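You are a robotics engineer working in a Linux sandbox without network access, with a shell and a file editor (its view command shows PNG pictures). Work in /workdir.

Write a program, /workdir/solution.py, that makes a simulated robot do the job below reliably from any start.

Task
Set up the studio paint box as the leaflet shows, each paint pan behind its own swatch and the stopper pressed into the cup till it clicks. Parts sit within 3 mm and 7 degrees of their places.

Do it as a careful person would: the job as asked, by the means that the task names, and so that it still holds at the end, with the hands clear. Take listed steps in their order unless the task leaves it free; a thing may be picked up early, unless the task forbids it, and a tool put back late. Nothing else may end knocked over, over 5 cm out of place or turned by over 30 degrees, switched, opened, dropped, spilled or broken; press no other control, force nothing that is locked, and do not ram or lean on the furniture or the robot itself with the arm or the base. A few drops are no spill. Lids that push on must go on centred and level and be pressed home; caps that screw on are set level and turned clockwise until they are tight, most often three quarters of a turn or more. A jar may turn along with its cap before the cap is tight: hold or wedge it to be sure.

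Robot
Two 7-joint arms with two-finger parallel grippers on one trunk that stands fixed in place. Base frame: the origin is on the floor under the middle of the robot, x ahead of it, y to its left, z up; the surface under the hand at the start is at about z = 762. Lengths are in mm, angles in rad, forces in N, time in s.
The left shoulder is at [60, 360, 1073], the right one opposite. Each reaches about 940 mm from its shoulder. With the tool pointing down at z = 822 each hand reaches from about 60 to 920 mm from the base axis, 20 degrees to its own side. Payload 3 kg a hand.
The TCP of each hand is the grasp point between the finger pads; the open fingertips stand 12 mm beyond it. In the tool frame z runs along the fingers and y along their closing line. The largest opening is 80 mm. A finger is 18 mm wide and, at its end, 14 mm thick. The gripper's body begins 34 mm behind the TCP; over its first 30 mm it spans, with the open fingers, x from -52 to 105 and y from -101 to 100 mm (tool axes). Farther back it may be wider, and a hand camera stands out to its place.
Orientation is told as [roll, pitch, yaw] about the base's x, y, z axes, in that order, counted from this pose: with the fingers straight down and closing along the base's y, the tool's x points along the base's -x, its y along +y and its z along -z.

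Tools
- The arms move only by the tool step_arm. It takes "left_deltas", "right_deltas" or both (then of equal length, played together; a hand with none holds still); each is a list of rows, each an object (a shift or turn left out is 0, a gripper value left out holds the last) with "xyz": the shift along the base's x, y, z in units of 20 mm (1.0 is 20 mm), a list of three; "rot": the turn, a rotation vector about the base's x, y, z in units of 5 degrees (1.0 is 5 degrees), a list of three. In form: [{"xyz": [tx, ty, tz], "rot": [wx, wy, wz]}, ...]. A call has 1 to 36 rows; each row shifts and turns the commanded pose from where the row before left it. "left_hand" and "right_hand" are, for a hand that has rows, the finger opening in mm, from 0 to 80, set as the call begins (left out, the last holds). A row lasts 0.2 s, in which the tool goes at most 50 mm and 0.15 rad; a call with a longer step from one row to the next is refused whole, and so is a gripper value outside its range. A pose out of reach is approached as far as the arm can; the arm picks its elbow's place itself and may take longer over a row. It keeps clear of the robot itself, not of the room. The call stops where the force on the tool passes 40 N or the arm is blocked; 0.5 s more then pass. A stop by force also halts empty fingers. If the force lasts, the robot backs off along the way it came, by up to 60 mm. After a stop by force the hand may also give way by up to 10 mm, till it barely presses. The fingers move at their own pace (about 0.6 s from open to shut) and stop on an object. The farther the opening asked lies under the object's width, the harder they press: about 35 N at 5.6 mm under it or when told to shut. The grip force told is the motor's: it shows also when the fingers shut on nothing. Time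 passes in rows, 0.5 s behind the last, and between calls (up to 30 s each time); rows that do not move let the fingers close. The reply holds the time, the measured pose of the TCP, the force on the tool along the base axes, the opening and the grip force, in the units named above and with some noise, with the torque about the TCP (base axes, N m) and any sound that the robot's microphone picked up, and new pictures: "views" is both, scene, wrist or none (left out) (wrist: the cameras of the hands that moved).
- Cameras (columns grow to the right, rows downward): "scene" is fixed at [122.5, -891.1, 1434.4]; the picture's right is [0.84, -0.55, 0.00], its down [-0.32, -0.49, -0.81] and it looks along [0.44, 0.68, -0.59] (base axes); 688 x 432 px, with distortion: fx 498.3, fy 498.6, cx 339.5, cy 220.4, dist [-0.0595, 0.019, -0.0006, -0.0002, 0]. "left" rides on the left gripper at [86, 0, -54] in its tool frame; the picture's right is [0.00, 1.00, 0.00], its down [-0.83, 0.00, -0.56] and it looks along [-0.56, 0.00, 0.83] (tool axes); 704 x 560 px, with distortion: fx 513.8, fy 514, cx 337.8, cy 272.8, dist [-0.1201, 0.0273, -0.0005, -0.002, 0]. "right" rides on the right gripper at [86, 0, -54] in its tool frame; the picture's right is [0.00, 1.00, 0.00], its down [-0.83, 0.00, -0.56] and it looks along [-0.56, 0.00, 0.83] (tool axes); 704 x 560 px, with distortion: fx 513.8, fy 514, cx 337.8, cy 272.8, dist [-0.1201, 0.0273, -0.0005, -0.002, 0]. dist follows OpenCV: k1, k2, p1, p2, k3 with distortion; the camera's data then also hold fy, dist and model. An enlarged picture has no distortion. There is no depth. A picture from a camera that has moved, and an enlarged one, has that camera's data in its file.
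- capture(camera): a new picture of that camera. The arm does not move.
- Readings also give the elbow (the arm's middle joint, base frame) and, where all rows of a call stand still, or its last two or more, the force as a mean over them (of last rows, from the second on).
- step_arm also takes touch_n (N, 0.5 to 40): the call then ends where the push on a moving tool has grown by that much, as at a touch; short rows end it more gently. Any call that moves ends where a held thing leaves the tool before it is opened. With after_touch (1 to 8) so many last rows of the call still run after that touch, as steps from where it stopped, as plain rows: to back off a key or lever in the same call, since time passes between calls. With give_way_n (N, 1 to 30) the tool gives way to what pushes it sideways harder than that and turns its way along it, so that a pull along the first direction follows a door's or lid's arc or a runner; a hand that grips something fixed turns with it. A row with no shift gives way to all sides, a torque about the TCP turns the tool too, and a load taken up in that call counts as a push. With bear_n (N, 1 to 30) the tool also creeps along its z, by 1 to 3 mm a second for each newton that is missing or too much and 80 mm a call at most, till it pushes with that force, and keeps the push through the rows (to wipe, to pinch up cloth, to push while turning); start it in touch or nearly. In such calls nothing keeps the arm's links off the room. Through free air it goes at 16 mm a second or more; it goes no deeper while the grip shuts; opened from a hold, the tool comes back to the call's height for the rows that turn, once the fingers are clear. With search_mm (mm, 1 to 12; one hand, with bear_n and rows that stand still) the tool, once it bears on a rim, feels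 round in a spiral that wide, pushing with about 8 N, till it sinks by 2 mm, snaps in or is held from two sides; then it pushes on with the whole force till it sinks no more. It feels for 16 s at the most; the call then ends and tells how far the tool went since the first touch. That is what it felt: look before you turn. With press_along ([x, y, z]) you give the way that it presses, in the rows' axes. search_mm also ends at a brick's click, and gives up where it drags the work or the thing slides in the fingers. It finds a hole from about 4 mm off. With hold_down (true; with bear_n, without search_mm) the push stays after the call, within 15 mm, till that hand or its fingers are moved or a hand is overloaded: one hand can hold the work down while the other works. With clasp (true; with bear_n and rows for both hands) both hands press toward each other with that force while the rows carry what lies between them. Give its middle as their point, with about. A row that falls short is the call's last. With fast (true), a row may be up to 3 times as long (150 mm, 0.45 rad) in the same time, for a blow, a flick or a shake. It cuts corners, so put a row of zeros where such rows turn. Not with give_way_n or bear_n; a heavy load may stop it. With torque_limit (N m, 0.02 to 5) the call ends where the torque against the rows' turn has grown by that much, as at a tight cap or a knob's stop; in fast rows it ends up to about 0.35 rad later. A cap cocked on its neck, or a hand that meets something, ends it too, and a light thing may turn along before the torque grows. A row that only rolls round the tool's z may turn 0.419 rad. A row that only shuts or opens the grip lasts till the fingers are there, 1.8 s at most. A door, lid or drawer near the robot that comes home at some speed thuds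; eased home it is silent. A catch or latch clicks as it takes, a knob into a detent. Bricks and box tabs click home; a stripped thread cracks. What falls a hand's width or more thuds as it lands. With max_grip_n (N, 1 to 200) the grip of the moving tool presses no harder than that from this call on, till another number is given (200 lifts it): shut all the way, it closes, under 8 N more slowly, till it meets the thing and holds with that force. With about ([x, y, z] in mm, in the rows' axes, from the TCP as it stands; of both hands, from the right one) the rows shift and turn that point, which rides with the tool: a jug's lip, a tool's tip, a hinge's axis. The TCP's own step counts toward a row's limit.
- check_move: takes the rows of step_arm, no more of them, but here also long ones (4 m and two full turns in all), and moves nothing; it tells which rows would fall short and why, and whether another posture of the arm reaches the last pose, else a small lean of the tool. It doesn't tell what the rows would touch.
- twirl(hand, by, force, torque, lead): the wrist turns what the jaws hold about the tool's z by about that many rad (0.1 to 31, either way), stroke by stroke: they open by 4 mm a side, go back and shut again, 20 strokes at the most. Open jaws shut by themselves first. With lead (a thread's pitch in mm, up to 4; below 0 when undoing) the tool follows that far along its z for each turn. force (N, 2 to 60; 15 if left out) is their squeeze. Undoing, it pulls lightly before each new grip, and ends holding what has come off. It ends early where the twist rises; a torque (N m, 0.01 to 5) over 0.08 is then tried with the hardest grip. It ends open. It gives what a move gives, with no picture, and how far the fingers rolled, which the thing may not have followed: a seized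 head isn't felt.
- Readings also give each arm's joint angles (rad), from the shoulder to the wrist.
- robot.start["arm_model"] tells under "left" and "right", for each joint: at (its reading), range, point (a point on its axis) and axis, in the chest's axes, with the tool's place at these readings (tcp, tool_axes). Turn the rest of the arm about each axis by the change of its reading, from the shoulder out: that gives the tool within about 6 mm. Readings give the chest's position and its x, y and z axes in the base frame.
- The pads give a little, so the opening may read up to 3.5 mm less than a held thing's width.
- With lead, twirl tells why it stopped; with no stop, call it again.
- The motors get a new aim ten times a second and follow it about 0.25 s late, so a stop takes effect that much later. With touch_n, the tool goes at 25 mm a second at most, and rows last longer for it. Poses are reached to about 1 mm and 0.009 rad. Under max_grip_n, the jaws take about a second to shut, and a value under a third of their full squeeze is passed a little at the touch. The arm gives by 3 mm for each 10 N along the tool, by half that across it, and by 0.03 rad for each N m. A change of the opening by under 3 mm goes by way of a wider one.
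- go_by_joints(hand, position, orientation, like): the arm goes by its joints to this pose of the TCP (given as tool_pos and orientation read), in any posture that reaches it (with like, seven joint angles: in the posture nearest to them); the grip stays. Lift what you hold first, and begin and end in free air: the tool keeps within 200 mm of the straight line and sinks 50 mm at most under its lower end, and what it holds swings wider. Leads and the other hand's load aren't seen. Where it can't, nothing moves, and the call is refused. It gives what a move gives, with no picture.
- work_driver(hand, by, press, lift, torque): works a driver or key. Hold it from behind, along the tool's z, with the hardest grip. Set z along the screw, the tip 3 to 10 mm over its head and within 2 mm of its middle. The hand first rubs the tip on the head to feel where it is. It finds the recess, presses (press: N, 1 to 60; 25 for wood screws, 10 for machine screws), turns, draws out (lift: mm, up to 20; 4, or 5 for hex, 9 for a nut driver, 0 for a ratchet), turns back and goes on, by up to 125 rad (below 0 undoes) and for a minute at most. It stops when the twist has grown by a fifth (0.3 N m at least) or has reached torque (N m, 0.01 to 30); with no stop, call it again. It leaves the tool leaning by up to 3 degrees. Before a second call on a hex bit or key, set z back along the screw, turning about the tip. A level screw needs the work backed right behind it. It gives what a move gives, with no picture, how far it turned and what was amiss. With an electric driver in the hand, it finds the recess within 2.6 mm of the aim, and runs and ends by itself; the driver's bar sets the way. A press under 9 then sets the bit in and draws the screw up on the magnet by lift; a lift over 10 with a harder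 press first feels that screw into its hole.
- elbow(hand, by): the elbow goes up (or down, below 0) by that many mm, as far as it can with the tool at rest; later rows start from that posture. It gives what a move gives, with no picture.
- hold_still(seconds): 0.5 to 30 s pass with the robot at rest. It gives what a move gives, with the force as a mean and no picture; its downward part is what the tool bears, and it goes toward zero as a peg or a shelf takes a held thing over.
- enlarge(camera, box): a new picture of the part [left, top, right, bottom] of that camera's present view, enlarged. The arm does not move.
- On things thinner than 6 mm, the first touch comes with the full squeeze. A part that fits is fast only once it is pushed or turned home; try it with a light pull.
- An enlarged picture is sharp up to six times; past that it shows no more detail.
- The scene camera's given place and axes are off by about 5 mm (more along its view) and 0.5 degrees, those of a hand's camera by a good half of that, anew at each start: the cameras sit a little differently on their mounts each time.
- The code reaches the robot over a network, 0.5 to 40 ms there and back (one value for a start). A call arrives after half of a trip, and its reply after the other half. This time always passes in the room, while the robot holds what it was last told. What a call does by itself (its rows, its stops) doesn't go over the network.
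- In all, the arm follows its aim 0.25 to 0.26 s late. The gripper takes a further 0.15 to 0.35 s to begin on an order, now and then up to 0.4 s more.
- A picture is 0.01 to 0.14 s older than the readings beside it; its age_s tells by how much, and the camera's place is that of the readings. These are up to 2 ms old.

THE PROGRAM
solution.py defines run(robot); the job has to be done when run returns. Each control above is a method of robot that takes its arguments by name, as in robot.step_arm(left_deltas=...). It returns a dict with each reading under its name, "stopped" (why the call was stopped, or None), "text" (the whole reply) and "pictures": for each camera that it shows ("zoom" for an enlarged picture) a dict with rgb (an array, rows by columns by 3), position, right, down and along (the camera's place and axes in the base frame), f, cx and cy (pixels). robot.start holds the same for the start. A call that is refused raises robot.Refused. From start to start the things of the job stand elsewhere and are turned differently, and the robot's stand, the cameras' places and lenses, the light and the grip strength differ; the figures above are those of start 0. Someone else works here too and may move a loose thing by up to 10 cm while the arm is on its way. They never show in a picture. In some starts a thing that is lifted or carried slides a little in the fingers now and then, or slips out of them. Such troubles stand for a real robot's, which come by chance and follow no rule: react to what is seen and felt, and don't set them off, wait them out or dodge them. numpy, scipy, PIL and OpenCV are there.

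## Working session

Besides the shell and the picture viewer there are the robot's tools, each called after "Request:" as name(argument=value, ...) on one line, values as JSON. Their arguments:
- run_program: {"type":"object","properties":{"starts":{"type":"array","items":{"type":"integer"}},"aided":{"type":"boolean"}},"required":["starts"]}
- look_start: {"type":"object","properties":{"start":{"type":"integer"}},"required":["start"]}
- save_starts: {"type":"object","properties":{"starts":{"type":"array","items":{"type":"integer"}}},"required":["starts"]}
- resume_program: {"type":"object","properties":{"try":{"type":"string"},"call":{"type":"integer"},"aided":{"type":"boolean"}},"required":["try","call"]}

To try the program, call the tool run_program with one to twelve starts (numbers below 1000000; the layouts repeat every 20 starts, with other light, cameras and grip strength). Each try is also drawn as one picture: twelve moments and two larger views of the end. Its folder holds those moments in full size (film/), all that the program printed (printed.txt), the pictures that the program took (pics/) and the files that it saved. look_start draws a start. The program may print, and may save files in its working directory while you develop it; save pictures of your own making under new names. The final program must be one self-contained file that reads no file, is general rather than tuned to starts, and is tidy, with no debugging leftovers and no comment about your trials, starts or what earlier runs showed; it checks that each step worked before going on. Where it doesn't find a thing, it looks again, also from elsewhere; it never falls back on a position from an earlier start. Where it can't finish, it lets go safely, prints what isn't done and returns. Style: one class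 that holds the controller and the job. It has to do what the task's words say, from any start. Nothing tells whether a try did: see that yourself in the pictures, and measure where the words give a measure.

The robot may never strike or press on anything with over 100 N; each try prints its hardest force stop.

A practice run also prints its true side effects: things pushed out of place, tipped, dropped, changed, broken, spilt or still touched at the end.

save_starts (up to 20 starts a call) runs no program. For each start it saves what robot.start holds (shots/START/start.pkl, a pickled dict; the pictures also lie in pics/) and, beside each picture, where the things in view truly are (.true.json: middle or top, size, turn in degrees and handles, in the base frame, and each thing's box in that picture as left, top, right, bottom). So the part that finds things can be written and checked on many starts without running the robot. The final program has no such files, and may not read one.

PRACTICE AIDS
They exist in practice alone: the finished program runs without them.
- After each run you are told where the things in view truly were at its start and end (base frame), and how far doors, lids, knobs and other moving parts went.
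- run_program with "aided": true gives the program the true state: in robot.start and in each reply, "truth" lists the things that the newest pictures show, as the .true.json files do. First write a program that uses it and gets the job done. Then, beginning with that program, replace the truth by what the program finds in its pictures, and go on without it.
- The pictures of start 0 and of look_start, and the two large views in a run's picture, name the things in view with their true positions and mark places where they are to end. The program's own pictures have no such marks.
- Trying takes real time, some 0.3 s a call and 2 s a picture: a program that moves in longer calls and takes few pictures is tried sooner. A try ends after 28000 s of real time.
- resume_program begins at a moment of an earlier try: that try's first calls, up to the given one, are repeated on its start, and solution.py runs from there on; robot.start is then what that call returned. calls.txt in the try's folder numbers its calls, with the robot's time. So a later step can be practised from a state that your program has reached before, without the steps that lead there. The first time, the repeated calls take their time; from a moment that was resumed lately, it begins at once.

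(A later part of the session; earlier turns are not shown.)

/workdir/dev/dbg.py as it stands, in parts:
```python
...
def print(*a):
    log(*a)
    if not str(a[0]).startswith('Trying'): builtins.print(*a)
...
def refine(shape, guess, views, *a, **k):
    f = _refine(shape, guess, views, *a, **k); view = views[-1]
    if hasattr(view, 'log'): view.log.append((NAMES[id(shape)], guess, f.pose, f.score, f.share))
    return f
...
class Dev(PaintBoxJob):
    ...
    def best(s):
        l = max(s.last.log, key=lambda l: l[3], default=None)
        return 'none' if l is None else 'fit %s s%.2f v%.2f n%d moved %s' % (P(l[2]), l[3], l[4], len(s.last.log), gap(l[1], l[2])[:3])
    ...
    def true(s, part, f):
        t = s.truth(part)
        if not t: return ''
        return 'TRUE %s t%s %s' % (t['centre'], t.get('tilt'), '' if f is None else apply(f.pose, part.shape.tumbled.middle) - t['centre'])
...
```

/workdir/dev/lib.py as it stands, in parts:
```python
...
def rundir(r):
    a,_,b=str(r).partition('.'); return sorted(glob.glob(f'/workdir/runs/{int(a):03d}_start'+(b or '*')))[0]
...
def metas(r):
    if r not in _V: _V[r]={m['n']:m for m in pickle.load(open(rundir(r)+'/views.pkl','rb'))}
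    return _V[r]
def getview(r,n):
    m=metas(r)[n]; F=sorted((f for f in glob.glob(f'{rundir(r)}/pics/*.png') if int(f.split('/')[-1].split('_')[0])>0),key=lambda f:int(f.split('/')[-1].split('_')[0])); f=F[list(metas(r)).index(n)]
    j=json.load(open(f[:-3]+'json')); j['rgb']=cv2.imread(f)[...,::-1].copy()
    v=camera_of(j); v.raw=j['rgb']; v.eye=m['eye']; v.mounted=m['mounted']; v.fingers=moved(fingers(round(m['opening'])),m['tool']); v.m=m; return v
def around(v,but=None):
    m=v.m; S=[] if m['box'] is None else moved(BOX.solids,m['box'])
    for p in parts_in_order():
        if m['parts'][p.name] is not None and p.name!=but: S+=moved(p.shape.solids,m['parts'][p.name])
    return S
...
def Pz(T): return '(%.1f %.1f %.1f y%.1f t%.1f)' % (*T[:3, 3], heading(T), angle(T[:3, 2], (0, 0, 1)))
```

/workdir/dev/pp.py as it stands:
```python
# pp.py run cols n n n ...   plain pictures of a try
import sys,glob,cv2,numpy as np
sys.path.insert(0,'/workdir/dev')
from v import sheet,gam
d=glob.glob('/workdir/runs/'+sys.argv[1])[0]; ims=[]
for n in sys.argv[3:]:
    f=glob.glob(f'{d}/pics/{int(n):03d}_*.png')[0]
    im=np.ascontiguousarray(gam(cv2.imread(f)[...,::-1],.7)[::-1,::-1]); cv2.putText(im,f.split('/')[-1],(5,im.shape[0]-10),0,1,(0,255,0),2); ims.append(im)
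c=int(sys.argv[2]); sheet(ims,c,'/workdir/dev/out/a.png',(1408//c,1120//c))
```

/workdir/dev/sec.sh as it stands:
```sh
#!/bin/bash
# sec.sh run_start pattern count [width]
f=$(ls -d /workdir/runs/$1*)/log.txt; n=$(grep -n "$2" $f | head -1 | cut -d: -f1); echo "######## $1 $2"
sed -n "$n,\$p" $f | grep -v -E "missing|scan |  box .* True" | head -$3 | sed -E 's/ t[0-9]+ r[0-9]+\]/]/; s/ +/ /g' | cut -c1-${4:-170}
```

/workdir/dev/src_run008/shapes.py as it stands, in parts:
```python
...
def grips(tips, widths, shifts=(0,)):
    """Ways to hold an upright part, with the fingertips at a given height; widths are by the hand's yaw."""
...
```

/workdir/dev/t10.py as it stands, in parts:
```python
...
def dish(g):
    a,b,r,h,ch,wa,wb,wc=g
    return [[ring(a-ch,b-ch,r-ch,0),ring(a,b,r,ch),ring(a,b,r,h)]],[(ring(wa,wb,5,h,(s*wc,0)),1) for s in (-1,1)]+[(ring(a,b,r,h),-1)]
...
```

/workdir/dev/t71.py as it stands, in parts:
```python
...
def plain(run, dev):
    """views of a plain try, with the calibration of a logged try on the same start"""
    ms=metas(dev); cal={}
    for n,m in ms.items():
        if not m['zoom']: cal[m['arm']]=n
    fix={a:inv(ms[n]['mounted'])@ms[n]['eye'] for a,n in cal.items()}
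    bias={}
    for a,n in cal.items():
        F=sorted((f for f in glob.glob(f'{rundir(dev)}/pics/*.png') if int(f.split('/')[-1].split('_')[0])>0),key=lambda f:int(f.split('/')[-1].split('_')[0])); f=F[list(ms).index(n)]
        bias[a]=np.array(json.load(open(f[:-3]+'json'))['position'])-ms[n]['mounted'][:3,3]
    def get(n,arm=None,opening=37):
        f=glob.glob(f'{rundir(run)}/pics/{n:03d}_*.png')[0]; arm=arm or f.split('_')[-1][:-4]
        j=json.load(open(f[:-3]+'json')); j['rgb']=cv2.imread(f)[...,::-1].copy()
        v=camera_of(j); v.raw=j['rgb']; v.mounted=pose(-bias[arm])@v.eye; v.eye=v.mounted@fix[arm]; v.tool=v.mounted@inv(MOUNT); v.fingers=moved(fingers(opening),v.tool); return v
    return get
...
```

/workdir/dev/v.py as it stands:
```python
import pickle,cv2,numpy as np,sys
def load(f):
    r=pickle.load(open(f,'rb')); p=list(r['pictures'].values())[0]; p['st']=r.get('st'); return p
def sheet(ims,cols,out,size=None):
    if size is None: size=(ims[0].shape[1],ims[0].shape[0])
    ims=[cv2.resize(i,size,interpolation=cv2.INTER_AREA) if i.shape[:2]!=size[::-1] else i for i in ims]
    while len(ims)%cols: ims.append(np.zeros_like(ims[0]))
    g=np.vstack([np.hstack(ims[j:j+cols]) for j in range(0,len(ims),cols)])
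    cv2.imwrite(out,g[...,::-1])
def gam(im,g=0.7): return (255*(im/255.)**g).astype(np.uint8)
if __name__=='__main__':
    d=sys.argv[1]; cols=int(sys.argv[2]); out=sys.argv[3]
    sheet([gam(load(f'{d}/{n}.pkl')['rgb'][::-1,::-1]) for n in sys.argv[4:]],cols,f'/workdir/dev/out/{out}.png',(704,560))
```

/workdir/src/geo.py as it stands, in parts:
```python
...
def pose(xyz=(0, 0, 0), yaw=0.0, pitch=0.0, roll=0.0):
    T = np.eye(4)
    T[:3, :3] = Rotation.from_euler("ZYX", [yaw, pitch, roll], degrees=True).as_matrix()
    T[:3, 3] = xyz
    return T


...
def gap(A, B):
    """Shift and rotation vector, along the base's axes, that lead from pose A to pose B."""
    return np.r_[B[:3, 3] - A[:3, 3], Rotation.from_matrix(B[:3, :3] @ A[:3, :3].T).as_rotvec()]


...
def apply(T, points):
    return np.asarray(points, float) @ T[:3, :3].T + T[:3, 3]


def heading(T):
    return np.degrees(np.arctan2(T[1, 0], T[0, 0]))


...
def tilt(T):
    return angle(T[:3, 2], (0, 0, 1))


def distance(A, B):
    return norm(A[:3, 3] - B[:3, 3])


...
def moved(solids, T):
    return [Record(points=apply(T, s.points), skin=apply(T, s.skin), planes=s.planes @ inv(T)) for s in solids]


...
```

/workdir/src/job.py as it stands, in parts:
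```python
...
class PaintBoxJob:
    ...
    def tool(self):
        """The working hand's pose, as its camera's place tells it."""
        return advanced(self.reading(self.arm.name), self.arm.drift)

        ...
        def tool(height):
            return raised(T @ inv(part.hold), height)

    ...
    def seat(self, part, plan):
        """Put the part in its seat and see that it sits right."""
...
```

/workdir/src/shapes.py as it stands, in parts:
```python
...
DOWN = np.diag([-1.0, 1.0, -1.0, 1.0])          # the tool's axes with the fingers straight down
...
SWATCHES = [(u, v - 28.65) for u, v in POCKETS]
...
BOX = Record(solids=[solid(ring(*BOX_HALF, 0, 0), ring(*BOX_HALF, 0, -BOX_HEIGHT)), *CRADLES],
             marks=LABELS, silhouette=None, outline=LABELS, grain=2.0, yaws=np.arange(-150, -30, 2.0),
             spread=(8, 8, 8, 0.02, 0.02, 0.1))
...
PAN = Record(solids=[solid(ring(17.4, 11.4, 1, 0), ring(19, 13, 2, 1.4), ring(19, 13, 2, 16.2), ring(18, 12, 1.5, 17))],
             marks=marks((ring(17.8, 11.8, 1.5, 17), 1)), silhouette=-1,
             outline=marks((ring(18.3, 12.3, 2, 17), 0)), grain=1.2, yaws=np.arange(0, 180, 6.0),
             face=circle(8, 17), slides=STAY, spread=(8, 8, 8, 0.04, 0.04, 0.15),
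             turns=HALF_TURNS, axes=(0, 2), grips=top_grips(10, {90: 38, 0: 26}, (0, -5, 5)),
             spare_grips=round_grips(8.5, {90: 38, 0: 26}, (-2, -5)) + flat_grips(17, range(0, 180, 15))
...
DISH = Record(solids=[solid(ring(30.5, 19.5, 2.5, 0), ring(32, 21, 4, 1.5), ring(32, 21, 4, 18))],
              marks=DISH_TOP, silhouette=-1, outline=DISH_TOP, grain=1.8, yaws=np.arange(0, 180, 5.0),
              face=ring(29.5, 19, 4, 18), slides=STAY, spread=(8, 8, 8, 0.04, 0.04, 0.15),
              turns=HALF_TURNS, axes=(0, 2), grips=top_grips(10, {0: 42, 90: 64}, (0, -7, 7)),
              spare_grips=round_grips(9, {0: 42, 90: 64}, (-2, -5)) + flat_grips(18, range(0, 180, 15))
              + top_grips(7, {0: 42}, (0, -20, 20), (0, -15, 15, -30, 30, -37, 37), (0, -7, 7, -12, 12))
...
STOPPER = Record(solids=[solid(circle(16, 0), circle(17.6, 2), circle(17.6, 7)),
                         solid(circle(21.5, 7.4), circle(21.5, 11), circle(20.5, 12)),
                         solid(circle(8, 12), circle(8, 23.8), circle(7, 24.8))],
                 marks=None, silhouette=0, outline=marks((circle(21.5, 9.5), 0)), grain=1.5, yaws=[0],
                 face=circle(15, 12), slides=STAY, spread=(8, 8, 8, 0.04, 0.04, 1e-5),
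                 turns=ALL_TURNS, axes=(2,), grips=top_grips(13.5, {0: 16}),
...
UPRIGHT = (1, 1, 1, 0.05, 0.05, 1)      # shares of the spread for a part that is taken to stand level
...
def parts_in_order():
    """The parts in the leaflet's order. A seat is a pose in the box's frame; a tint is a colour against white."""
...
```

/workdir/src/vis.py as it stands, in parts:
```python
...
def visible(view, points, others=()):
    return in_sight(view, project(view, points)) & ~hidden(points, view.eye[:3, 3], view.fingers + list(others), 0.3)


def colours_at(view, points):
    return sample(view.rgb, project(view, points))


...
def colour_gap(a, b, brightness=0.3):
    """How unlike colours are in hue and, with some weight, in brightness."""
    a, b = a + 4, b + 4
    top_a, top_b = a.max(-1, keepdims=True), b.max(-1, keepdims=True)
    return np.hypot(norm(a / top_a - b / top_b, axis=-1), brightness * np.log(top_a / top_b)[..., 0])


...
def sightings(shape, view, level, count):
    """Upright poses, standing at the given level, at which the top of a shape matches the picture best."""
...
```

```bash
cd /workdir/dev; cat > t72.py <<'E'
from t71 import *
get=plain('23.7008','24.7008'); ms=metas('24.7008'); true=list(ms.values())[-1]['box']
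parts=parts_in_order()
v=get(357,opening=80); S=[s for p in parts[:11] for s in moved(p.shape.solids,true@p.seat)]
for g in sightings(BOX,v,true[2,3],3):
    f=refine(BOX,g.pose,[v],S); print('357',round(f.score,2),round(f.share,2),gap(pose(),inv(true)@f.pose)[:3])
v=get(367); S=[s for p in parts[:10] for s in moved(p.shape.solids,true@p.seat)]+moved(PAN.solids,v.tool@inv(PAN.grips[0].pose))
for g in sightings(BOX,v,true[2,3],3):
    f=refine(BOX,g.pose,[v],S); print('367',round(f.score,2),round(f.share,2),gap(pose(),inv(true)@f.pose)[:3])
for n,k in ((322,9),(347,10),(349,10),(358,10),(360,10)):
    v=get(n,'right',47); S=[s for p in parts[:k] for s in moved(p.shape.solids,true@p.seat)]+moved(BOX.solids,true)
    for sh in (0,6):
        G=true@pose((0,sh,0))@parts[k].seat
        f=refine(PAN,G,[v],S,freedom=UPRIGHT); g=refine(PAN,f.pose,[v],S)
        print(n,sh,*['s%.2f %s t%.1f y%.1f'%(h.score,apply(inv(true),h.pose[:3,3])-parts[k].seat[:3,3],tilt(h.pose),heading(inv(true)@h.pose)) for h in (f,g)])
for n,k in ((303,9),(313,9),(332,10),(341,10),(370,10),(377,10)):
    v=get(n,'right',37); best=max((refine(PAN,v.tool@pose((x,0,z))@inv(PAN.grips[0].pose),[v],[]) for x in (0,-5,5) for z in (0,4)),key=lambda f:f.score)
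    print(n,'held s%.2f'%best.score,gap(inv(PAN.grips[0].pose),inv(v.tool)@best.pose)*[1,1,1,57,57,57],'in box',apply(inv(true),best.pose[:3,3])-parts[k].seat[:3,3])
E
python t72.py; sed -n '296,362p' ../runs/023_start7008/calls.txt | awk '{printf "%s:%s:%s ", $1,$2,substr($4,1,3)}'; echo; grep -h -E "lowered|slid" ../runs/024_start7008/log.txt | sed -E 's/ +/ /g; s/fit \([^)]*\)//' | cut -c1-130 | head -44
```

```text
357 0.93 0.62 [-0.69  6.03  0.57]
357 0.68 0.69 [30.53  5.94  1.08]
357 0.51 0.76 [61.51  5.99  1.14]
367 0.74 0.45 [30.02  6.66  0.03]
367 0.68 0.44 [60.99  6.74  0.18]
367 0.68 0.44 [91.99  6.82  0.35]
322 0 s0.99 [-0.2   0.61  0.27] t0.3 y89.5 s0.99 [-0.33  0.63  0.2 ] t0.5 y89.5
322 6 s0.53 [ 8.4   2.31 10.21] t0.3 y89.6 s0.67 [8.42 2.15 9.86] t5.4 y90.1
347 0 s0.76 [4.65 2.36 6.6 ] t0.3 y90.5 s0.86 [5.04 2.51 6.72] t3.3 y90.2
347 6 s0.99 [-0.59  3.53  0.63] t0.3 y90.7 s0.99 [-0.72  3.56  0.57] t0.5 y90.7
349 0 s0.72 [4.87 2.08 7.61] t0.3 y90.4 s0.86 [5.49 2.25 7.85] t4.0 y90.2
349 6 s0.99 [-0.77  3.35  0.56] t0.3 y90.7 s0.99 [-0.91  3.38  0.48] t0.5 y90.7
358 0 s0.60 [-1.05  0.47 -0.2 ] t0.3 y90.3 s0.60 [-1.25  0.6  -0.4 ] t0.8 y90.3
358 6 s0.99 [-1.04  6.84  0.02] t0.3 y90.2 s0.99 [-0.96  6.9  -0.05] t0.2 y90.2
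360 0 s0.63 [-0.25  4.52  0.84] t0.3 y90.2 s0.73 [5.53 5.97 7.01] t3.4 y90.0
360 6 s1.00 [-0.64  7.2   0.39] t0.3 y90.2 s1.00 [-0.77  7.21  0.32] t0.5 y90.2
303 held s0.96 [ 0.17 -0.11  0.61  0.1  -0.67 -0.03] in box [ 0.34 -1.01 13.68]
313 held s0.94 [ 0.18 -0.12  0.6   0.13 -0.67 -0.02] in box [-0.64  1.85 13.51]
332 held s0.98 [ 0.61 -0.15 -2.69  0.3  -0.53  0.04] in box [ 1.1   1.88 15.62]
341 held s0.96 [ 0.57 -0.15 -2.67  0.29 -0.52  0.05] in box [-0.34 -0.12 15.13]
370 held s0.93 [ 0.91 -0.04  1.03 -0.12 -0.36 -0.01] in box [31.73  4.73 14.05]
377 held s0.95 [ 0.86 -0.04  1.07 -0.16 -0.38 -0.02] in box [30.15  6.53 13.14]
296:393.1:ste 297:394.4:ste 298:395.8:ste 299:395.8:cap 300:397.6:ste 301:397.6:enl 302:398.5:ste 303:399.2:ste 304:401.6:ste 305:403.0:ste 306:405.1:ste 307:405.1:enl 308:407.2:ste 309:407.2:enl 310:409.3:ste 311:411.1:ste 312:412.8:ste 313:414.5:ste 314:415.9:ste 315:419.4:ste 316:419.5:cap 317:421.8:enl 318:426.0:ste 319:426.1:enl 320:428.2:ste 321:429.0:ste 322:430.9:ste 323:433.0:ste 324:434.5:ste 325:435.7:ste 326:435.7:cap 327:437.8:ste 328:439.3:ste 329:439.4:enl 330:440.2:ste 331:441.9:ste 332:443.2:ste 333:443.2:cap 334:445.1:ste 335:445.1:enl 336:445.9:ste 337:446.6:ste 338:449.1:ste 339:450.6:ste 340:452.8:ste 341:452.8:enl 342:456.5:ste 343:456.6:enl 344:458.8:ste 345:459.5:ste 346:460.2:ste 347:461.0:ste 348:461.7:ste 349:463.7:ste 350:465.7:ste 351:467.5:ste 352:471.3:ste 353:471.4:cap 354:475.5:ste 355:475.5:cap 356:479.0:ste 357:480.7:ste 358:480.8:enl 359:483.6:ste 360:484.4:ste 361:485.1:ste 362:485.8:ste 
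[71 t95 r166] in fingers  s0.92 v0.84 n1 moved [0.1 0.7 1.4] slid [ 0.2 -0.1 -1.3] [-0.4 -3.6 -0. ] w 36.9
[75 t100 r172] lowered yellow pan short 1.1 [-0.7 0.2] True [-0.5, 0.4, -0.4]
[91 t121 r202] in fingers  s0.98 v0.84 n1 moved [ 0. 0.3 -0.6] slid [-0.5 -0.1 0.5] [-0.3 -0.5 -0. ] w 37.2
[97 t127 r212] lowered orange pan short 0.7 [-0.5 0.3] False [0.6, -1.8, 5.8]
[114 t148 r241] in fingers  s0.97 v0.84 n1 moved [-0.3 -0. -2. ] slid [-0.3 -0.1 1.9] [-0.3 -0.2 -0. ] w 36.7
[118 t153 r246] lowered red pan short 0.9 [ 0.2 -0. ] True [-0.7, 0.0, -0.3]
[133 t174 r274] in fingers  s0.99 v0.84 n1 moved [-0.2 -0.4 0.1] slid [ 0.4 -0.1 -0.3] [-0.3 -0.6 -0.3] w 37.1
[136 t178 r278] lowered pink pan short 6.5 [0.6 0.2] True [0.1, -0.2, -0.2]
[142 t183 r288] in fingers  s0.98 v0.84 n1 moved [ 0. -0.3 0.4] slid [-0. -0. 0.] [-0.1 0. -0. ] w 37.2
[146 t188 r295] lowered pink pan short 0.9 [0. 0.2] True [-0.3, -0.8, 0.6]
[162 t210 r325] in fingers  s0.97 v0.80 n1 moved [-0.3 1.3 -1.4] slid [-1.4 -0.1 1.2] [-0.5 -0.6 0.1] w 36.6
[168 t215 r332] lowered purple pan short 7.9 [ 1.9 -1.8] True [-0.2, -0.7, 0.3]
[174 t220 r342] in fingers  s0.97 v0.83 n1 moved [ 0.5 -0. -0.2] slid [-0.1 -0. 0.1] [-0. 0. -0.1] w 36.6
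[176 t224 r345] lowered purple pan short 0.6 [ 0.5 -0.1] False [-1.4, -0.7, 4.6]
[195 t248 r376] in fingers  s0.98 v0.84 n1 moved [-0. 0.6 1. ] slid [-0.4 -0.1 -0.8] [-0.3 -0.5 0.2] w 36.8
[201 t255 r389] lowered blue pan short 0.9 [-0.5 -0.7] True [-0.2, 0.5, 0.8]
[217 t275 r422] in fingers  s0.91 v0.84 n1 moved [0.1 1. 1.2] slid [-0.2 -0.1 -1.1] [-1.2 -3.3 0.2] w 37.1
[220 t279 r428] lowered teal pan short 1.4 [-0.3 0.4] True [0.6, -0.9, 1.4]
[233 t303 r463] in fingers  s0.98 v0.84 n1 moved [ 0. -0.4 -1.3] slid [ 0.5 -0.1 0.9] [-0.1 -0.5 -0.2] w 36.9
[236 t308 r471] lowered green pan short 0.5 [-0.6 0.4] True [1.2, 0.0, 0.1]
[250 t327 r507] in fingers  s0.93 v0.85 n1 moved [ 0.1 -0.7 -0.6] slid [ 0.8 -0.1 0.6] [ 0. -0.2 -0.4] w 37.1
[256 t333 r518] lowered beige pan short 6.3 [0.6 0.3] True [1.0, 0.1, 0.3]
[260 t336 r527] in fingers  s0.97 v0.85 n1 moved [-0.2 -0.1 0.2] slid [-0. 0. 0.] [-0. -0. 0.] w 37.1
[263 t340 r535] lowered beige pan short 1.0 [0.4 0.7] True [-1.1, -0.7, -0.4]
[278 t361 r570] in fingers  s0.94 v0.84 n1 moved [ 0.3 -0.4 -0.3] slid [ 0.7 -0.1 -0.4] [-0.1 -0.6 0. ] w 37.1
[280 t364 r574] lowered brown pan short 0.2 [-0.4 -0.6] True [0.8, 1.3, 0.7]
[294 t384 r599] in fingers  s0.97 v0.85 n1 moved [ 0.3 -0.2 0.3] slid [ 0.7 -0.1 -1. ] [ 0.1 -0.1 -0. ] w 36.7
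[297 t389 r604] lowered black pan short -0.1 [-0.3 -0.1] True [-0.1, 1.1, 0.5]
[316 t414 r637] in fingers  s0.77 v1.00 n19 moved [0.1 4.3 3. ] slid [ 1. -0. 1.1] [-0.3 -1.3 -0.8] w 37.1
[320 t422 r645] lowered white pan short 1.1 [-0.1 0.1] True [0.4, -0.8, 0.6]
[343 t455 r689] in fingers  s0.79 v0.74 n19 moved [0.2 3.4 0. ] slid [-0.6 -0.1 -0.3] [-0. 0.2 0. ] w 41.6
[345 t460 r697] lowered dish short -0.4 [-0.4 0.4] True [-0.3, -0.7, 0.8]
[359 t481 r724] in fingers  s0.87 v0.64 n19 moved [0.2 0.2 2.3] slid [-0.5 -0.1 -2.6] [-0.1 -0. -0. ] w 41.2
[361 t485 r728] lowered cup short 6.0 [0.9 0.3] True [-0.5, 0.5, 0.7]
[367 t491 r741] in fingers  s0.89 v0.64 n19 moved [-7.4 -7. 3.4] slid [ 0. -0. -0.] [ 0. -0.1 -0. ] w 41.2
[373 t499 r750] lowered cup short 0.4 [ 0.6 -0.1] True [-0.6, 0.3, 0.6]
[391 t521 r780] in fingers  s0.89 v0.36 n19 moved [0.7 0.6 2. ] slid [-0.2 -0.1 -1.4] [-0.1 -2.1 0.1] w 15.2
[393 t526 r786] lowered stopper short 1.5 [0.2 0.4] True [2.8, 1.3, 0.5]
[413 t553 r821] in fingers  s0.99 v0.42 n1 moved [-0.3 -0.6 2.1] slid [ 0.5 -0.3 -1.7] [ 0.1 0.3 -0.1] w 7.9
[416 t557 r828] lowered brush short 2.6 [0.1 0.3] True [-0.2, 0.1, 0.1]
```

```bash
cd /workdir; for r in 7001 7009; do echo; echo $r; ls runs/023_start$r/pics | grep png | sed 's/.png//' | tail -62 | tr '\n' ' '; done; cat runs/023_start7001/printed.txt
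```

```text
7001
309_right 311_zoom 318_right 320_zoom 327_right 329_zoom 335_zoom 338_zoom 348_right 351_zoom 359_zoom 361_zoom 369_right 370_zoom 373_zoom 380_right 383_zoom 388_zoom 391_zoom 398_right 401_zoom 411_zoom 413_zoom 421_right 424_zoom 432_zoom 435_right 437_right 439_right 441_right 443_right 446_right 448_right 450_right 452_right 454_right 457_right 458_zoom 460_zoom 470_right 473_zoom 484_zoom 486_zoom 492_right 495_zoom 504_zoom 506_right 507_zoom 508_zoom 509_zoom 510_zoom 511_zoom 512_zoom 513_zoom 514_zoom 515_zoom 516_zoom 517_zoom 518_zoom 519_zoom 520_zoom 521_zoom 
7009
231_zoom 239_right 241_zoom 247_zoom 249_zoom 256_right 259_zoom 265_zoom 267_zoom 275_right 277_zoom 282_zoom 284_zoom 291_right 293_zoom 298_zoom 301_zoom 307_right 310_zoom 320_zoom 322_zoom 330_right 333_zoom 339_right 342_zoom 349_right 352_zoom 364_zoom 367_zoom 374_right 377_zoom 385_zoom 388_zoom 395_right 398_zoom 405_right 408_zoom 413_zoom 415_zoom 424_right 427_zoom 434_zoom 436_zoom 445_right 448_zoom 454_zoom 456_right 457_zoom 458_zoom 459_zoom 460_zoom 461_zoom 462_zoom 463_zoom 464_zoom 465_zoom 466_zoom 467_zoom 468_zoom 469_zoom 470_zoom 471_zoom Trying again: the beige pan slipped out of the fingers
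Trying again: the dish slipped out of the fingers
Trying again: the stopper does not sit in the fingers as it should
The paint box is set up.
```

```bash
cd /workdir; python dev/pp.py 023_start7009 4 322 330 333 342 352 364 377 385 && cp dev/out/a.png dev/out/b.png; python dev/pp.py 023_start7001 4 411 413 421 424 432 435 458 460; python - <<'E'
import cv2,numpy as np
cv2.imwrite('/workdir/dev/out/a.png',np.vstack([cv2.imread('/workdir/dev/out/b.png'),cv2.imread('/workdir/dev/out/a.png')]))
E
sed -n '400,432p' runs/023_start7001/calls.txt | awk '{printf "%s:%s:%s ", $1,$2,substr($4,1,3)}'; grep -i -n "stop" runs/023_start7001/calls.txt | head
```

```text
400:587.3:ste 401:587.3:cap 402:592.9:ste 403:592.9:cap 404:596.3:ste 405:596.3:cap 406:599.7:ste 407:599.8:cap 408:627.1:ste 409:627.2:cap 410:628.0:enl 411:630.7:ste 412:630.7:enl 413:632.1:ste 414:634.0:ste 415:634.7:ste 416:635.5:ste 417:636.2:ste 418:638.5:ste 419:640.0:ste 420:641.8:ste 421:645.2:ste 422:645.2:cap 423:647.2:ste 424:648.1:ste 425:648.1:enl 426:649.0:ste 427:649.7:ste 428:650.4:ste 429:651.1:ste 430:651.9:ste 431:654.7:ste 432:656.6:ste 
```

View /workdir/dev/out/a.png

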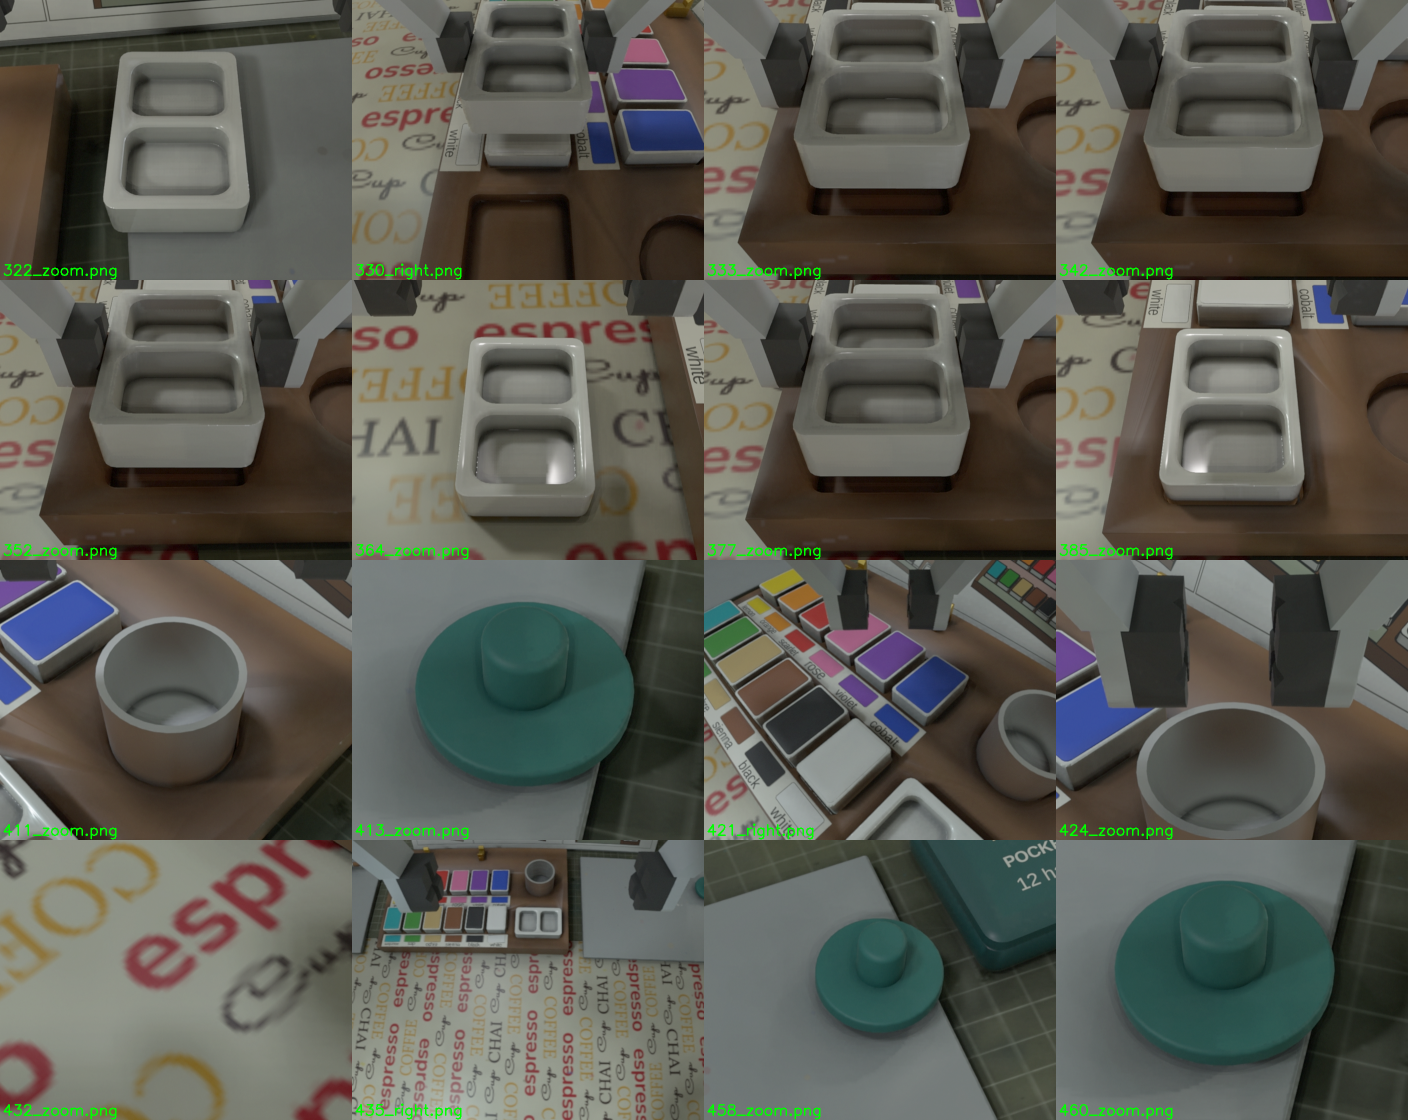

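```bash
cd /workdir/dev; cat > t73.py <<'E'
from t71 import *
def callsnear(run,a,b):
    d=rundir(run); C=[l.split() for l in open(d+'/calls.txt') if l[0].isdigit()]
    F=sorted(int(f.split('/')[-1].split('_')[0]) for f in glob.glob(d+'/pics/*.png') if int(f.split('/')[-1].split('_')[0])>0)
    P=[i for i,c in enumerate(C) if c[3] in('capture','enlarge')]
    i,j=P[F.index(a)],P[F.index(b)]
    print(' '.join('%s:%s+%.1f'%(C[k][0],C[k][3][:3],float(C[k][1])-float(C[k-1][1])) for k in range(i,j+1)))
callsnear('23.7001',413,424); callsnear('23.7001',460,473)
get=plain('23.7001','24.7001'); m=list(metas('24.7001').values())[-1]
first=[x for x in metas('24.7001').values() if x['parts']['stopper'] is not None][0]['parts']['stopper']; print('dev stopper',Pz(first))
for n in (413,460):
    v=get(n,'right',80); f=refine(STOPPER,first,[v],[],freedom=UPRIGHT); g=refine(STOPPER,f.pose,[v],[])
    print(n,Pz(f.pose),round(f.score,2),Pz(g.pose),round(g.score,2),'tool',Pz(v.tool@DOWN))
print('7009'); callsnear('23.7009',330,364)
get=plain('23.7009','24.7009'); true=list(metas('24.7009').values())[-1]['box']; parts=parts_in_order(); dish=parts[12]
S=[s for p in parts[:12] for s in moved(p.shape.solids,true@p.seat)]
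for a,b in ((330,333),(339,342),(349,352),(374,377)):
    v=get(a,'right',41); H=inv(DISH.grips[0].pose); f=refine(BOX,true,[v],S+moved(DISH.solids,v.tool@H))
    print(a,'box s%.2f v%.2f'%(f.score,f.share),gap(pose(),inv(true)@f.pose)*[1,1,1,57,57,57],'seat err',apply(inv(true)@f.pose,dish.seat[:3,3])-dish.seat[:3,3])
    v=get(b,'right',41); fs=[refine(DISH,v.tool@pose((x,0,z))@H,[v],S,r) for x in (0,-5,5) for z in (0,4,-3) for r in ((1.5,1,.7,.6),(4,2.5,1.5,1,.7,.6))]
    for f in sorted(fs,key=lambda f:-f.score)[:18:8]:
        print('   ',b,'held s%.2f'%f.score,gap(H,inv(v.tool)@f.pose)*[1,1,1,57,57,57],'in box',apply(inv(true),f.pose[:3,3])-dish.seat[:3,3],'yaw %.1f'%heading(inv(true)@f.pose))
E
python t73.py; bash sec.sh 024_start7001 "== stopper" 8; bash sec.sh 024_start7009 "== dish" 10
```

```text
368:enl+0.1 369:ste+1.7 370:ste+0.8 371:ste+2.5 372:ste+0.7 373:ste+1.0 374:ste+1.8 375:ste+3.4 376:cap+0.0 377:ste+1.9 378:ste+1.2 379:enl+0.0
412:enl+0.0 413:ste+1.4 414:ste+1.9 415:ste+0.7 416:ste+0.8 417:ste+0.7 418:ste+2.3 419:ste+1.5 420:ste+1.8 421:ste+3.4 422:cap+0.0 423:ste+2.0 424:ste+0.9 425:enl+0.0
dev stopper (653.0 -618.1 767.1 y-0.0 t0.0)
413 (653.0 -617.4 768.7 y-0.0 t0.0) 0.89 (652.7 -617.5 769.1 y-0.0 t0.6) 0.94 tool (651.4 -616.8 842.9 y14.9 t0.1)
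460 (651.7 -615.9 768.7 y-0.0 t0.0) 0.9 (651.4 -616.0 769.0 y-0.0 t0.6) 0.91 tool (651.3 -619.3 841.5 y14.9 t0.5)
7009
289:cap+0.0 290:ste+1.8 291:ste+1.5 292:enl+0.0 293:ste+3.3 294:ste+0.8 295:ste+1.5 296:ste+1.5 297:ste+1.5 298:cap+0.1 299:ste+1.8 300:ste+1.5 301:enl+0.0 302:ste+2.6 303:ste+0.7 304:ste+2.1 305:ste+1.5 306:ste+1.5 307:cap+0.0 308:ste+1.7 309:ste+1.5 310:enl+0.0 311:ste+3.2 312:ste+0.7 313:ste+2.0 314:ste+1.5 315:ste+1.3 316:ste+2.0 317:ste+2.3 318:ste+1.8 319:ste+1.5 320:ste+2.1 321:enl+0.0
330 box s0.98 v0.22 [-0.26 -0.06 -0.51  0.11  0.03 -0.05] seat err [-0.3  -0.12 -0.65]
    333 held s0.72 [-1.33  0.26 -0.79 -0.38  0.65 -0.18] in box [-3.22  0.78 13.03] yaw -179.7
    333 held s0.64 [-1.58 -0.11 -1.2   1.01 -0.53  0.11] in box [-3.47  1.14 13.43] yaw 180.0
    333 held s0.27 [-0.59 -0.94  4.16  1.15  2.22  1.8 ] in box [-2.49  1.98  8.07] yaw 178.3
339 box s0.93 v0.24 [-0.24 -0.17 -0.34  0.17  0.06 -0.07] seat err [-0.31 -0.27 -0.59]
    342 held s0.70 [-1.69  0.4  -1.4  -0.28 -1.11 -0.66] in box [-1.97 -0.01 14.9 ] yaw -179.6
    342 held s0.66 [-1.67  0.33 -1.39 -0.02 -1.03 -0.59] in box [-1.95  0.06 14.89] yaw -179.6
    342 held s0.24 [ 6.4   0.3  -1.16 -0.61 -0.3  -0.23] in box [ 6.12  0.06 14.53] yaw 180.0
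349 box s0.96 v0.22 [-0.16 -0.35 -0.59  0.18 -0.01 -0.05] seat err [-0.2  -0.42 -0.73]
    352 held s0.66 [-1.43  0.33 -0.95 -0.58 -0.18 -0.28] in box [-0.38  0.63 12.88] yaw 179.3
    352 held s0.62 [-1.43  0.38 -1.05 -0.53 -0.37 -0.47] in box [-0.38  0.58 12.98] yaw 179.5
    352 held s0.28 [-0.56 -0.81  4.25  0.74  2.39  1.73] in box [0.62 1.78 7.71] yaw 177.2
374 box s0.99 v0.21 [-0.4  -0.28 -0.43  0.14  0.06 -0.02] seat err [-0.42 -0.3  -0.66]
    377 held s0.74 [ 0.57  0.27 -0.29 -0.46 -0.57 -0.07] in box [ 0.46 -0.27 13.81] yaw 179.9
    377 held s0.67 [-0.12 -0.04 -1.86  0.17 -3.92  0.39] in box [-0.22  0.05 15.38] yaw 179.4
    377 held s0.28 [ 3.7  -1.3   4.14  0.45 -1.29 -0.3 ] in box [3.57 1.3  9.36] yaw -179.9
######## 024_start7001 == stopper
[341] == stopper right [-0.27, 0.41, 0.31, 2.11, -0.24, 0.64, -0.59]
[341] plan stopper right w16 open 28/28 cost 0.8 pick (653.0 -618.1 792.3 y15.0 t0.0) put (639.7 -343.3 833.8 y45.5 t0.2) 0.2s
[343] see STOPPER stopper (652.6 -617.6 769.0 y-0.0 t0.6) s0.88/0.93 v0.64 [-0.4 0.5 1.9] [(0.04, 'stopper')]
[343] plan stopper right w16 open 28/28 cost 0.8 pick (652.6 -617.6 794.2 y15.0 t0.0) put (639.7 -343.3 833.8 y45.5 t0.2) 0.2s
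[348] shut 15.0 (651.5 -619.1 794.2 y15.1 t0.4) -0.3 0.5 right [-0.52, 0.7, 0.11, 1.82, -0.1, 0.64, -0.61]
[354] in fingers fit (641.2 -341.4 821.3 y45.5 t1.6) s0.95 v0.35 n1 moved [ 1.1 1.4 -0.4] slid [-1.3 0.4 0.4] [ 0. -1.9 -0. ] w 14.5
[359] settle 5 [ 0.1 0.4 -1.2] [-0.1 0.1 0.1]
[360] step: stopped in row 11 (right hand): the force on the tool changed by as mu snap (639.0 -344.0 834.8 y45.4 t1.8) [0.1, 0.0, 1.6] 14.5
######## 024_start7009 == dish
[282] == dish right [-0.19, 0.31, 0.4, 2.35, -0.17, 0.51, -1.17]
[282] plan dish right w42 open 47/54 cost 2.5 pick (655.5 -380.3 791.3 y-6.7 t0.0) put (551.8 -292.1 800.3 y87.4 t0.1) 0.7s
[284] see DISH dish (655.3 -380.1 770.0 y173.2 t0.3) s0.90/0.97 v1.00 [-0.2 0.1 0.4] [(0.05, 'dish')]
[284] plan dish right w42 open 47/54 cost 2.5 pick (655.3 -380.1 791.7 y-6.8 t0.0) put (551.8 -292.1 800.3 y87.4 t0.1) 0.8s
[288] shut 41.6 (656.3 -380.2 791.3 y-6.6 t0.2) 0.2 -1.2 right [-0.05, 0.59, 0.01, 2.03, -0.01, 0.52, 0.09]
[294] in fingers fit (552.3 -294.0 793.3 y87.6 t0.5) s0.69 v0.87 n19 moved [-0.1 3.9 4.2] slid [ 1. 0.2 -0.2] [-0.2 0.4 0.2] w 41.6
[297] lowered dish short 0.5 [ 0.5 -0. ] True [-0.7, 0.2, -0.2]
[300] see DISH dish (551.8 -292.8 778.1 y87.5 t0.2) s0.89/0.90 v0.92 [-0.1 -0.4 -0.3] [(0.09, 'dish')]
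[300] SEAT dish True [0.4 0.4 0.2]
[300] == cup right [-0.27, 0.27, 0.38, 2.41, -0.2, 0.48, -1.26]
```

```bash
cd /workdir/dev; nproc; ls ../runs/*/views.pkl | wc -l; cat > t74.py <<'E'
from lib import *
from multiprocessing import Pool
parts=parts_in_order()
def work(d):
    r=d.split('/')[-2]; r='%d.%s'%(int(r[:3]),r.split('start')[1]); out=[]
    if not glob.glob(rundir(r)+'/views.pkl'): return out
    for n,m in metas(r).items():
        L=[l for l in m['log'] if l[0]=='BOX']
        if not L or m['white'] is None or 'tints' not in m: continue
        l=max(L,key=lambda l:l[3]); v=getview(r,n)
        S=[s for p in parts if m['parts'][p.name] is not None for s in moved(p.shape.solids,m['parts'][p.name])]
        row=[r,n,l[3],l[4],len(L)]
        for sh in ((0,0,0),(31,0,0),(-31,0,0)):
            spots=apply(l[2]@pose(sh),[(u,w,.4) for u,w in SWATCHES]); sh_=visible(v,spots,S)
            g=np.array([colour_gap(c,m['white']*m['tints'][p.name],.3) for p,c in zip(parts,colours_at(v,spots))])
            row+=[int(sh_.sum()),g[sh_].mean() if sh_.any() else 9]
        out.append(row)
    return out
D=[d for d in sorted(glob.glob('/workdir/runs/*/views.pkl')) if int(d.split('/')[-2][:3])>=13]
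with Pool(4) as p: R=sum(p.map(work,D),[])
pickle.dump(R,open('out/t74.pkl','wb'))
A=np.array([r[2:] for r in R]); print(len(D),len(A))
print('score pct',np.percentile(A[:,0],[0,.2,1,5,50]),'global',(A[:,2]>1).sum())
print('true gap',np.percentile(A[:,4],[50,95,99,99.8,100]),'shown',np.percentile(A[:,3],[0,1,5,50]))
for k in (6,8): print('alias gap',np.percentile(A[:,k],[0,.2,1,5,50]))
for r in sorted(R,key=lambda r:-r[6])[:6]+sorted(R,key=lambda r:r[2])[:10]: print(r[:2],np.round(r[2:],2))
E
timeout 560 python t74.py
```

```text
2
88
40 843
score pct [0.84 0.89 0.93 0.97 1.  ] global 0
true gap [0.1  0.18 0.22 0.26 0.31] shown [1. 2. 4. 7.]
alias gap [0.41 0.42 0.42 0.44 0.5 ]
alias gap [0.29 0.37 0.39 0.42 0.5 ]
['19.237', 307] [0.99 0.24 1.   3.   0.31 5.   0.6  1.   0.92]
['17.197', 277] [ 0.95  0.47  1.    8.    0.29 10.    0.61  6.    0.6 ]
['18.200', 499] [1.   0.26 1.   6.   0.24 4.   0.56 7.   0.53]
['17.183', 309] [0.99 0.25 1.   1.   0.24 3.   0.7  0.   9.  ]
['22.6013', 302] [0.99 0.22 1.   2.   0.23 4.   0.65 0.   9.  ]
['19.225', 178] [0.98 0.53 1.   7.   0.22 8.   0.6  5.   0.52]
['18.203', 534] [0.84 0.63 1.   7.   0.16 6.   0.5  7.   0.5 ]
['19.223', 339] [0.89 0.36 1.   5.   0.18 4.   0.51 5.   0.55]
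['24.7001', 385] [ 0.89  1.    1.   12.    0.07 12.    0.53 12.    0.5 ]
['18.217', 508] [0.9  0.61 1.   6.   0.13 6.   0.49 6.   0.44]
['18.201', 417] [ 0.9   1.    1.   12.    0.04 12.    0.52 12.    0.49]
['13.145', 575] [ 0.9   1.    1.   12.    0.03 12.    0.52 12.    0.51]
['16.163', 495] [0.91 0.64 1.   6.   0.17 6.   0.49 6.   0.46]
['16.161', 470] [0.91 0.41 1.   5.   0.14 4.   0.47 5.   0.55]
['17.181', 348] [ 0.92  1.    1.   12.    0.05 12.    0.53 12.    0.5 ]
['16.166', 373] [ 0.93  1.    1.   12.    0.07 12.    0.52 12.    0.49]
```

```bash
cd /workdir/dev; cat > t75.py <<'E'
from lib import *
S=[];G=[]
for d in sorted(glob.glob('/workdir/runs/*/views.pkl')):
    r=d.split('/')[-2]
    if int(r[:3])<10: continue
    for m in pickle.load(open(d,'rb')):
        L=[l for l in m['log'] if l[0]=='BOX']
        if L and m['white'] is None:
            l=max(L,key=lambda l:l[3]); (G if len(L)>1 else S).append((l[3],l[4],r,m['n'],sorted(round(x[3],2) for x in L)))
for X in (S,G):
    A=np.array([x[:2] for x in X]); print(len(A),np.percentile(A[:,0],[0,.5,2,10,50]),np.percentile(A[:,1],[0,.5,2,10,50])); print([(round(x[0],2),round(x[1],2),*x[2:]) for x in sorted(X)[:4]])
E
python t75.py
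```

```text
941 [0.72 0.75 0.8  0.9  1.  ] [0.73 0.75 0.81 0.9  1.  ]
[(np.float64(0.72), np.float64(0.85), '018_start201', 26, [np.float64(0.72)]), (np.float64(0.73), np.float64(1.0), '019_start234', 9, [np.float64(0.73)]), (np.float64(0.73), np.float64(1.0), '010_start118', 9, [np.float64(0.73)]), (np.float64(0.74), np.float64(1.0), '018_start203', 28, [np.float64(0.74)])]
79 [0.76 0.76 0.77 0.84 0.92] [0.73 0.8  0.94 1.   1.  ]
[(np.float64(0.76), np.float64(1.0), '013_start145', 3, [np.float64(0.52), np.float64(0.62), np.float64(0.76)]), (np.float64(0.76), np.float64(1.0), '011_start139', 3, [np.float64(0.52), np.float64(0.62), np.float64(0.76)]), (np.float64(0.77), np.float64(1.0), '010_start103', 3, [np.float64(0.54), np.float64(0.64), np.float64(0.77)]), (np.float64(0.78), np.float64(1.0), '018_start201', 3, [np.float64(0.62), np.float64(0.64), np.float64(0.78)])]
```

```bash
cd /workdir/dev; cat > t76.py <<'E'
from lib import *
from multiprocessing import Pool
parts=parts_in_order()
def fs(shape,guess,v,o):
    a=refine(shape,guess,[v],o,freedom=UPRIGHT); b=refine(shape,a.pose,[v],o)
    return b if b.score>a.score+.03 else a
def work(d):
    r=d.split('/')[-2]; r='%d.%s'%(int(r[:3]),r.split('start')[1]); out=[]
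    for n,m in metas(r).items():
        L=m['log']
        if not m['zoom'] or len(L)!=2 or '.' in L[0][0] or L[0][0]!=L[1][0] or not np.allclose(L[0][2],L[1][1]) or max(L[0][3],L[1][3])>=.9: continue
        shape=eval(L[0][0]); G=L[0][1]
        me=[p for p in parts if p.shape is shape and m['parts'][p.name] is not None and distance(m['parts'][p.name],G)<3]
        if not me: continue
        v=getview(r,n); o=around(v,me[0].name); f=fs(shape,G,v,o)
        g=max((fs(shape,pose((x,y,0))@G,v,o) for x,y in product((-4,4),repeat=2)),key=lambda f:f.score)
        out.append((r,n,me[0].name,round(f.score,2),round(g.score,2),round(g.share,2),gap(G,f.pose)[:3].round(1),gap(G,g.pose)[:3].round(1),distance(f.pose,g.pose)))
    return out
D=[d for d in sorted(glob.glob('/workdir/runs/*/views.pkl')) if int(d.split('/')[-2][:3])>=13]
with Pool(2) as p: R=sum(p.map(work,D),[])
print(len(R))
for r in R:
    if r[4]>r[3]+.03 and r[8]>1: print(*r[:8])
E
time timeout 560 python t76.py
```

```text
129
13.148 337 white pan 0.74 0.97 1.0 [-0.6  2.1  0.6] [-0.1 -0.3 -0. ]
13.152 247 white pan 0.73 0.97 1.0 [0.9 2.  1.4] [ 1.4 -0.1  0.4]
16.160 399 brush 0.68 0.98 0.72 [-1.9 13.1  6.6] [  0.7 -17.8  -3.8]
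16.168 321 white pan 0.73 0.97 1.0 [-1.2  2.1  0.2] [-0.7 -0.4 -0.4]
16.168 334 white pan 0.73 0.96 1.0 [-1.1  2.2  0.1] [-0.5 -0.1 -0.9]
16.168 645 brush 0.2 0.82 0.84 [ 1.5  1.7 -0.4] [-4.9 -1.2 15.8]
16.168 651 brush 0.28 0.77 0.86 [-2.6  8.3 -8.3] [-6.7 -0.4 14.1]
16.168 657 brush 0.17 0.73 0.83 [ 0.1  4.8 -1.2] [-7.4  4.4  8. ]
16.168 663 brush 0.2 0.74 0.86 [ 0.7 -0.5 -2. ] [-7.1  2.9 10.4]
16.168 669 brush 0.2 0.85 0.84 [-1.1  6.3 -4.6] [-6.6 -1.2 14.8]
16.177 486 brush 0.57 0.78 0.77 [ 1.5 -7.7 17.7] [ 2.  -8.9  9.7]
17.186 254 white pan 0.8 0.98 1.0 [-0.4  0.7  1.4] [-0.1 -0.7  0.9]
17.192 264 white pan 0.72 0.96 1.0 [-0.7  1.8  1.7] [-0.2 -0.3  0.8]
17.197 297 black pan 0.86 0.99 0.81 [ 1.1 -5.6  5.9] [ 2.7  0.7 -1. ]
17.197 299 black pan 0.84 0.99 0.81 [-0.2 -0.2  1. ] [ 1.5  6.7 -7. ]
18.205 61 yellow pan 0.11 0.19 1.0 [0.1 2.9 2.5] [-7.7  3.4  2.4]
18.206 279 white pan 0.72 0.98 1.0 [-1.8  1.8  1.6] [-1.2 -0.1  0.6]
22.6013 61 yellow pan 0.0 0.09 1.0 [0. 0. 0.] [ 3.2 10.  -0.2]
24.7008 325 dish 0.13 0.18 1.0 [  3.9 -14.    6.6] [ -4.2 -14.1   6.7]
24.7009 267 white pan 0.77 0.97 1.0 [-0.5  1.2  1.3] [-0.5 -0.2  0.5]
real	1m6.142s
user	1m57.601s
sys	0m0.556s
```

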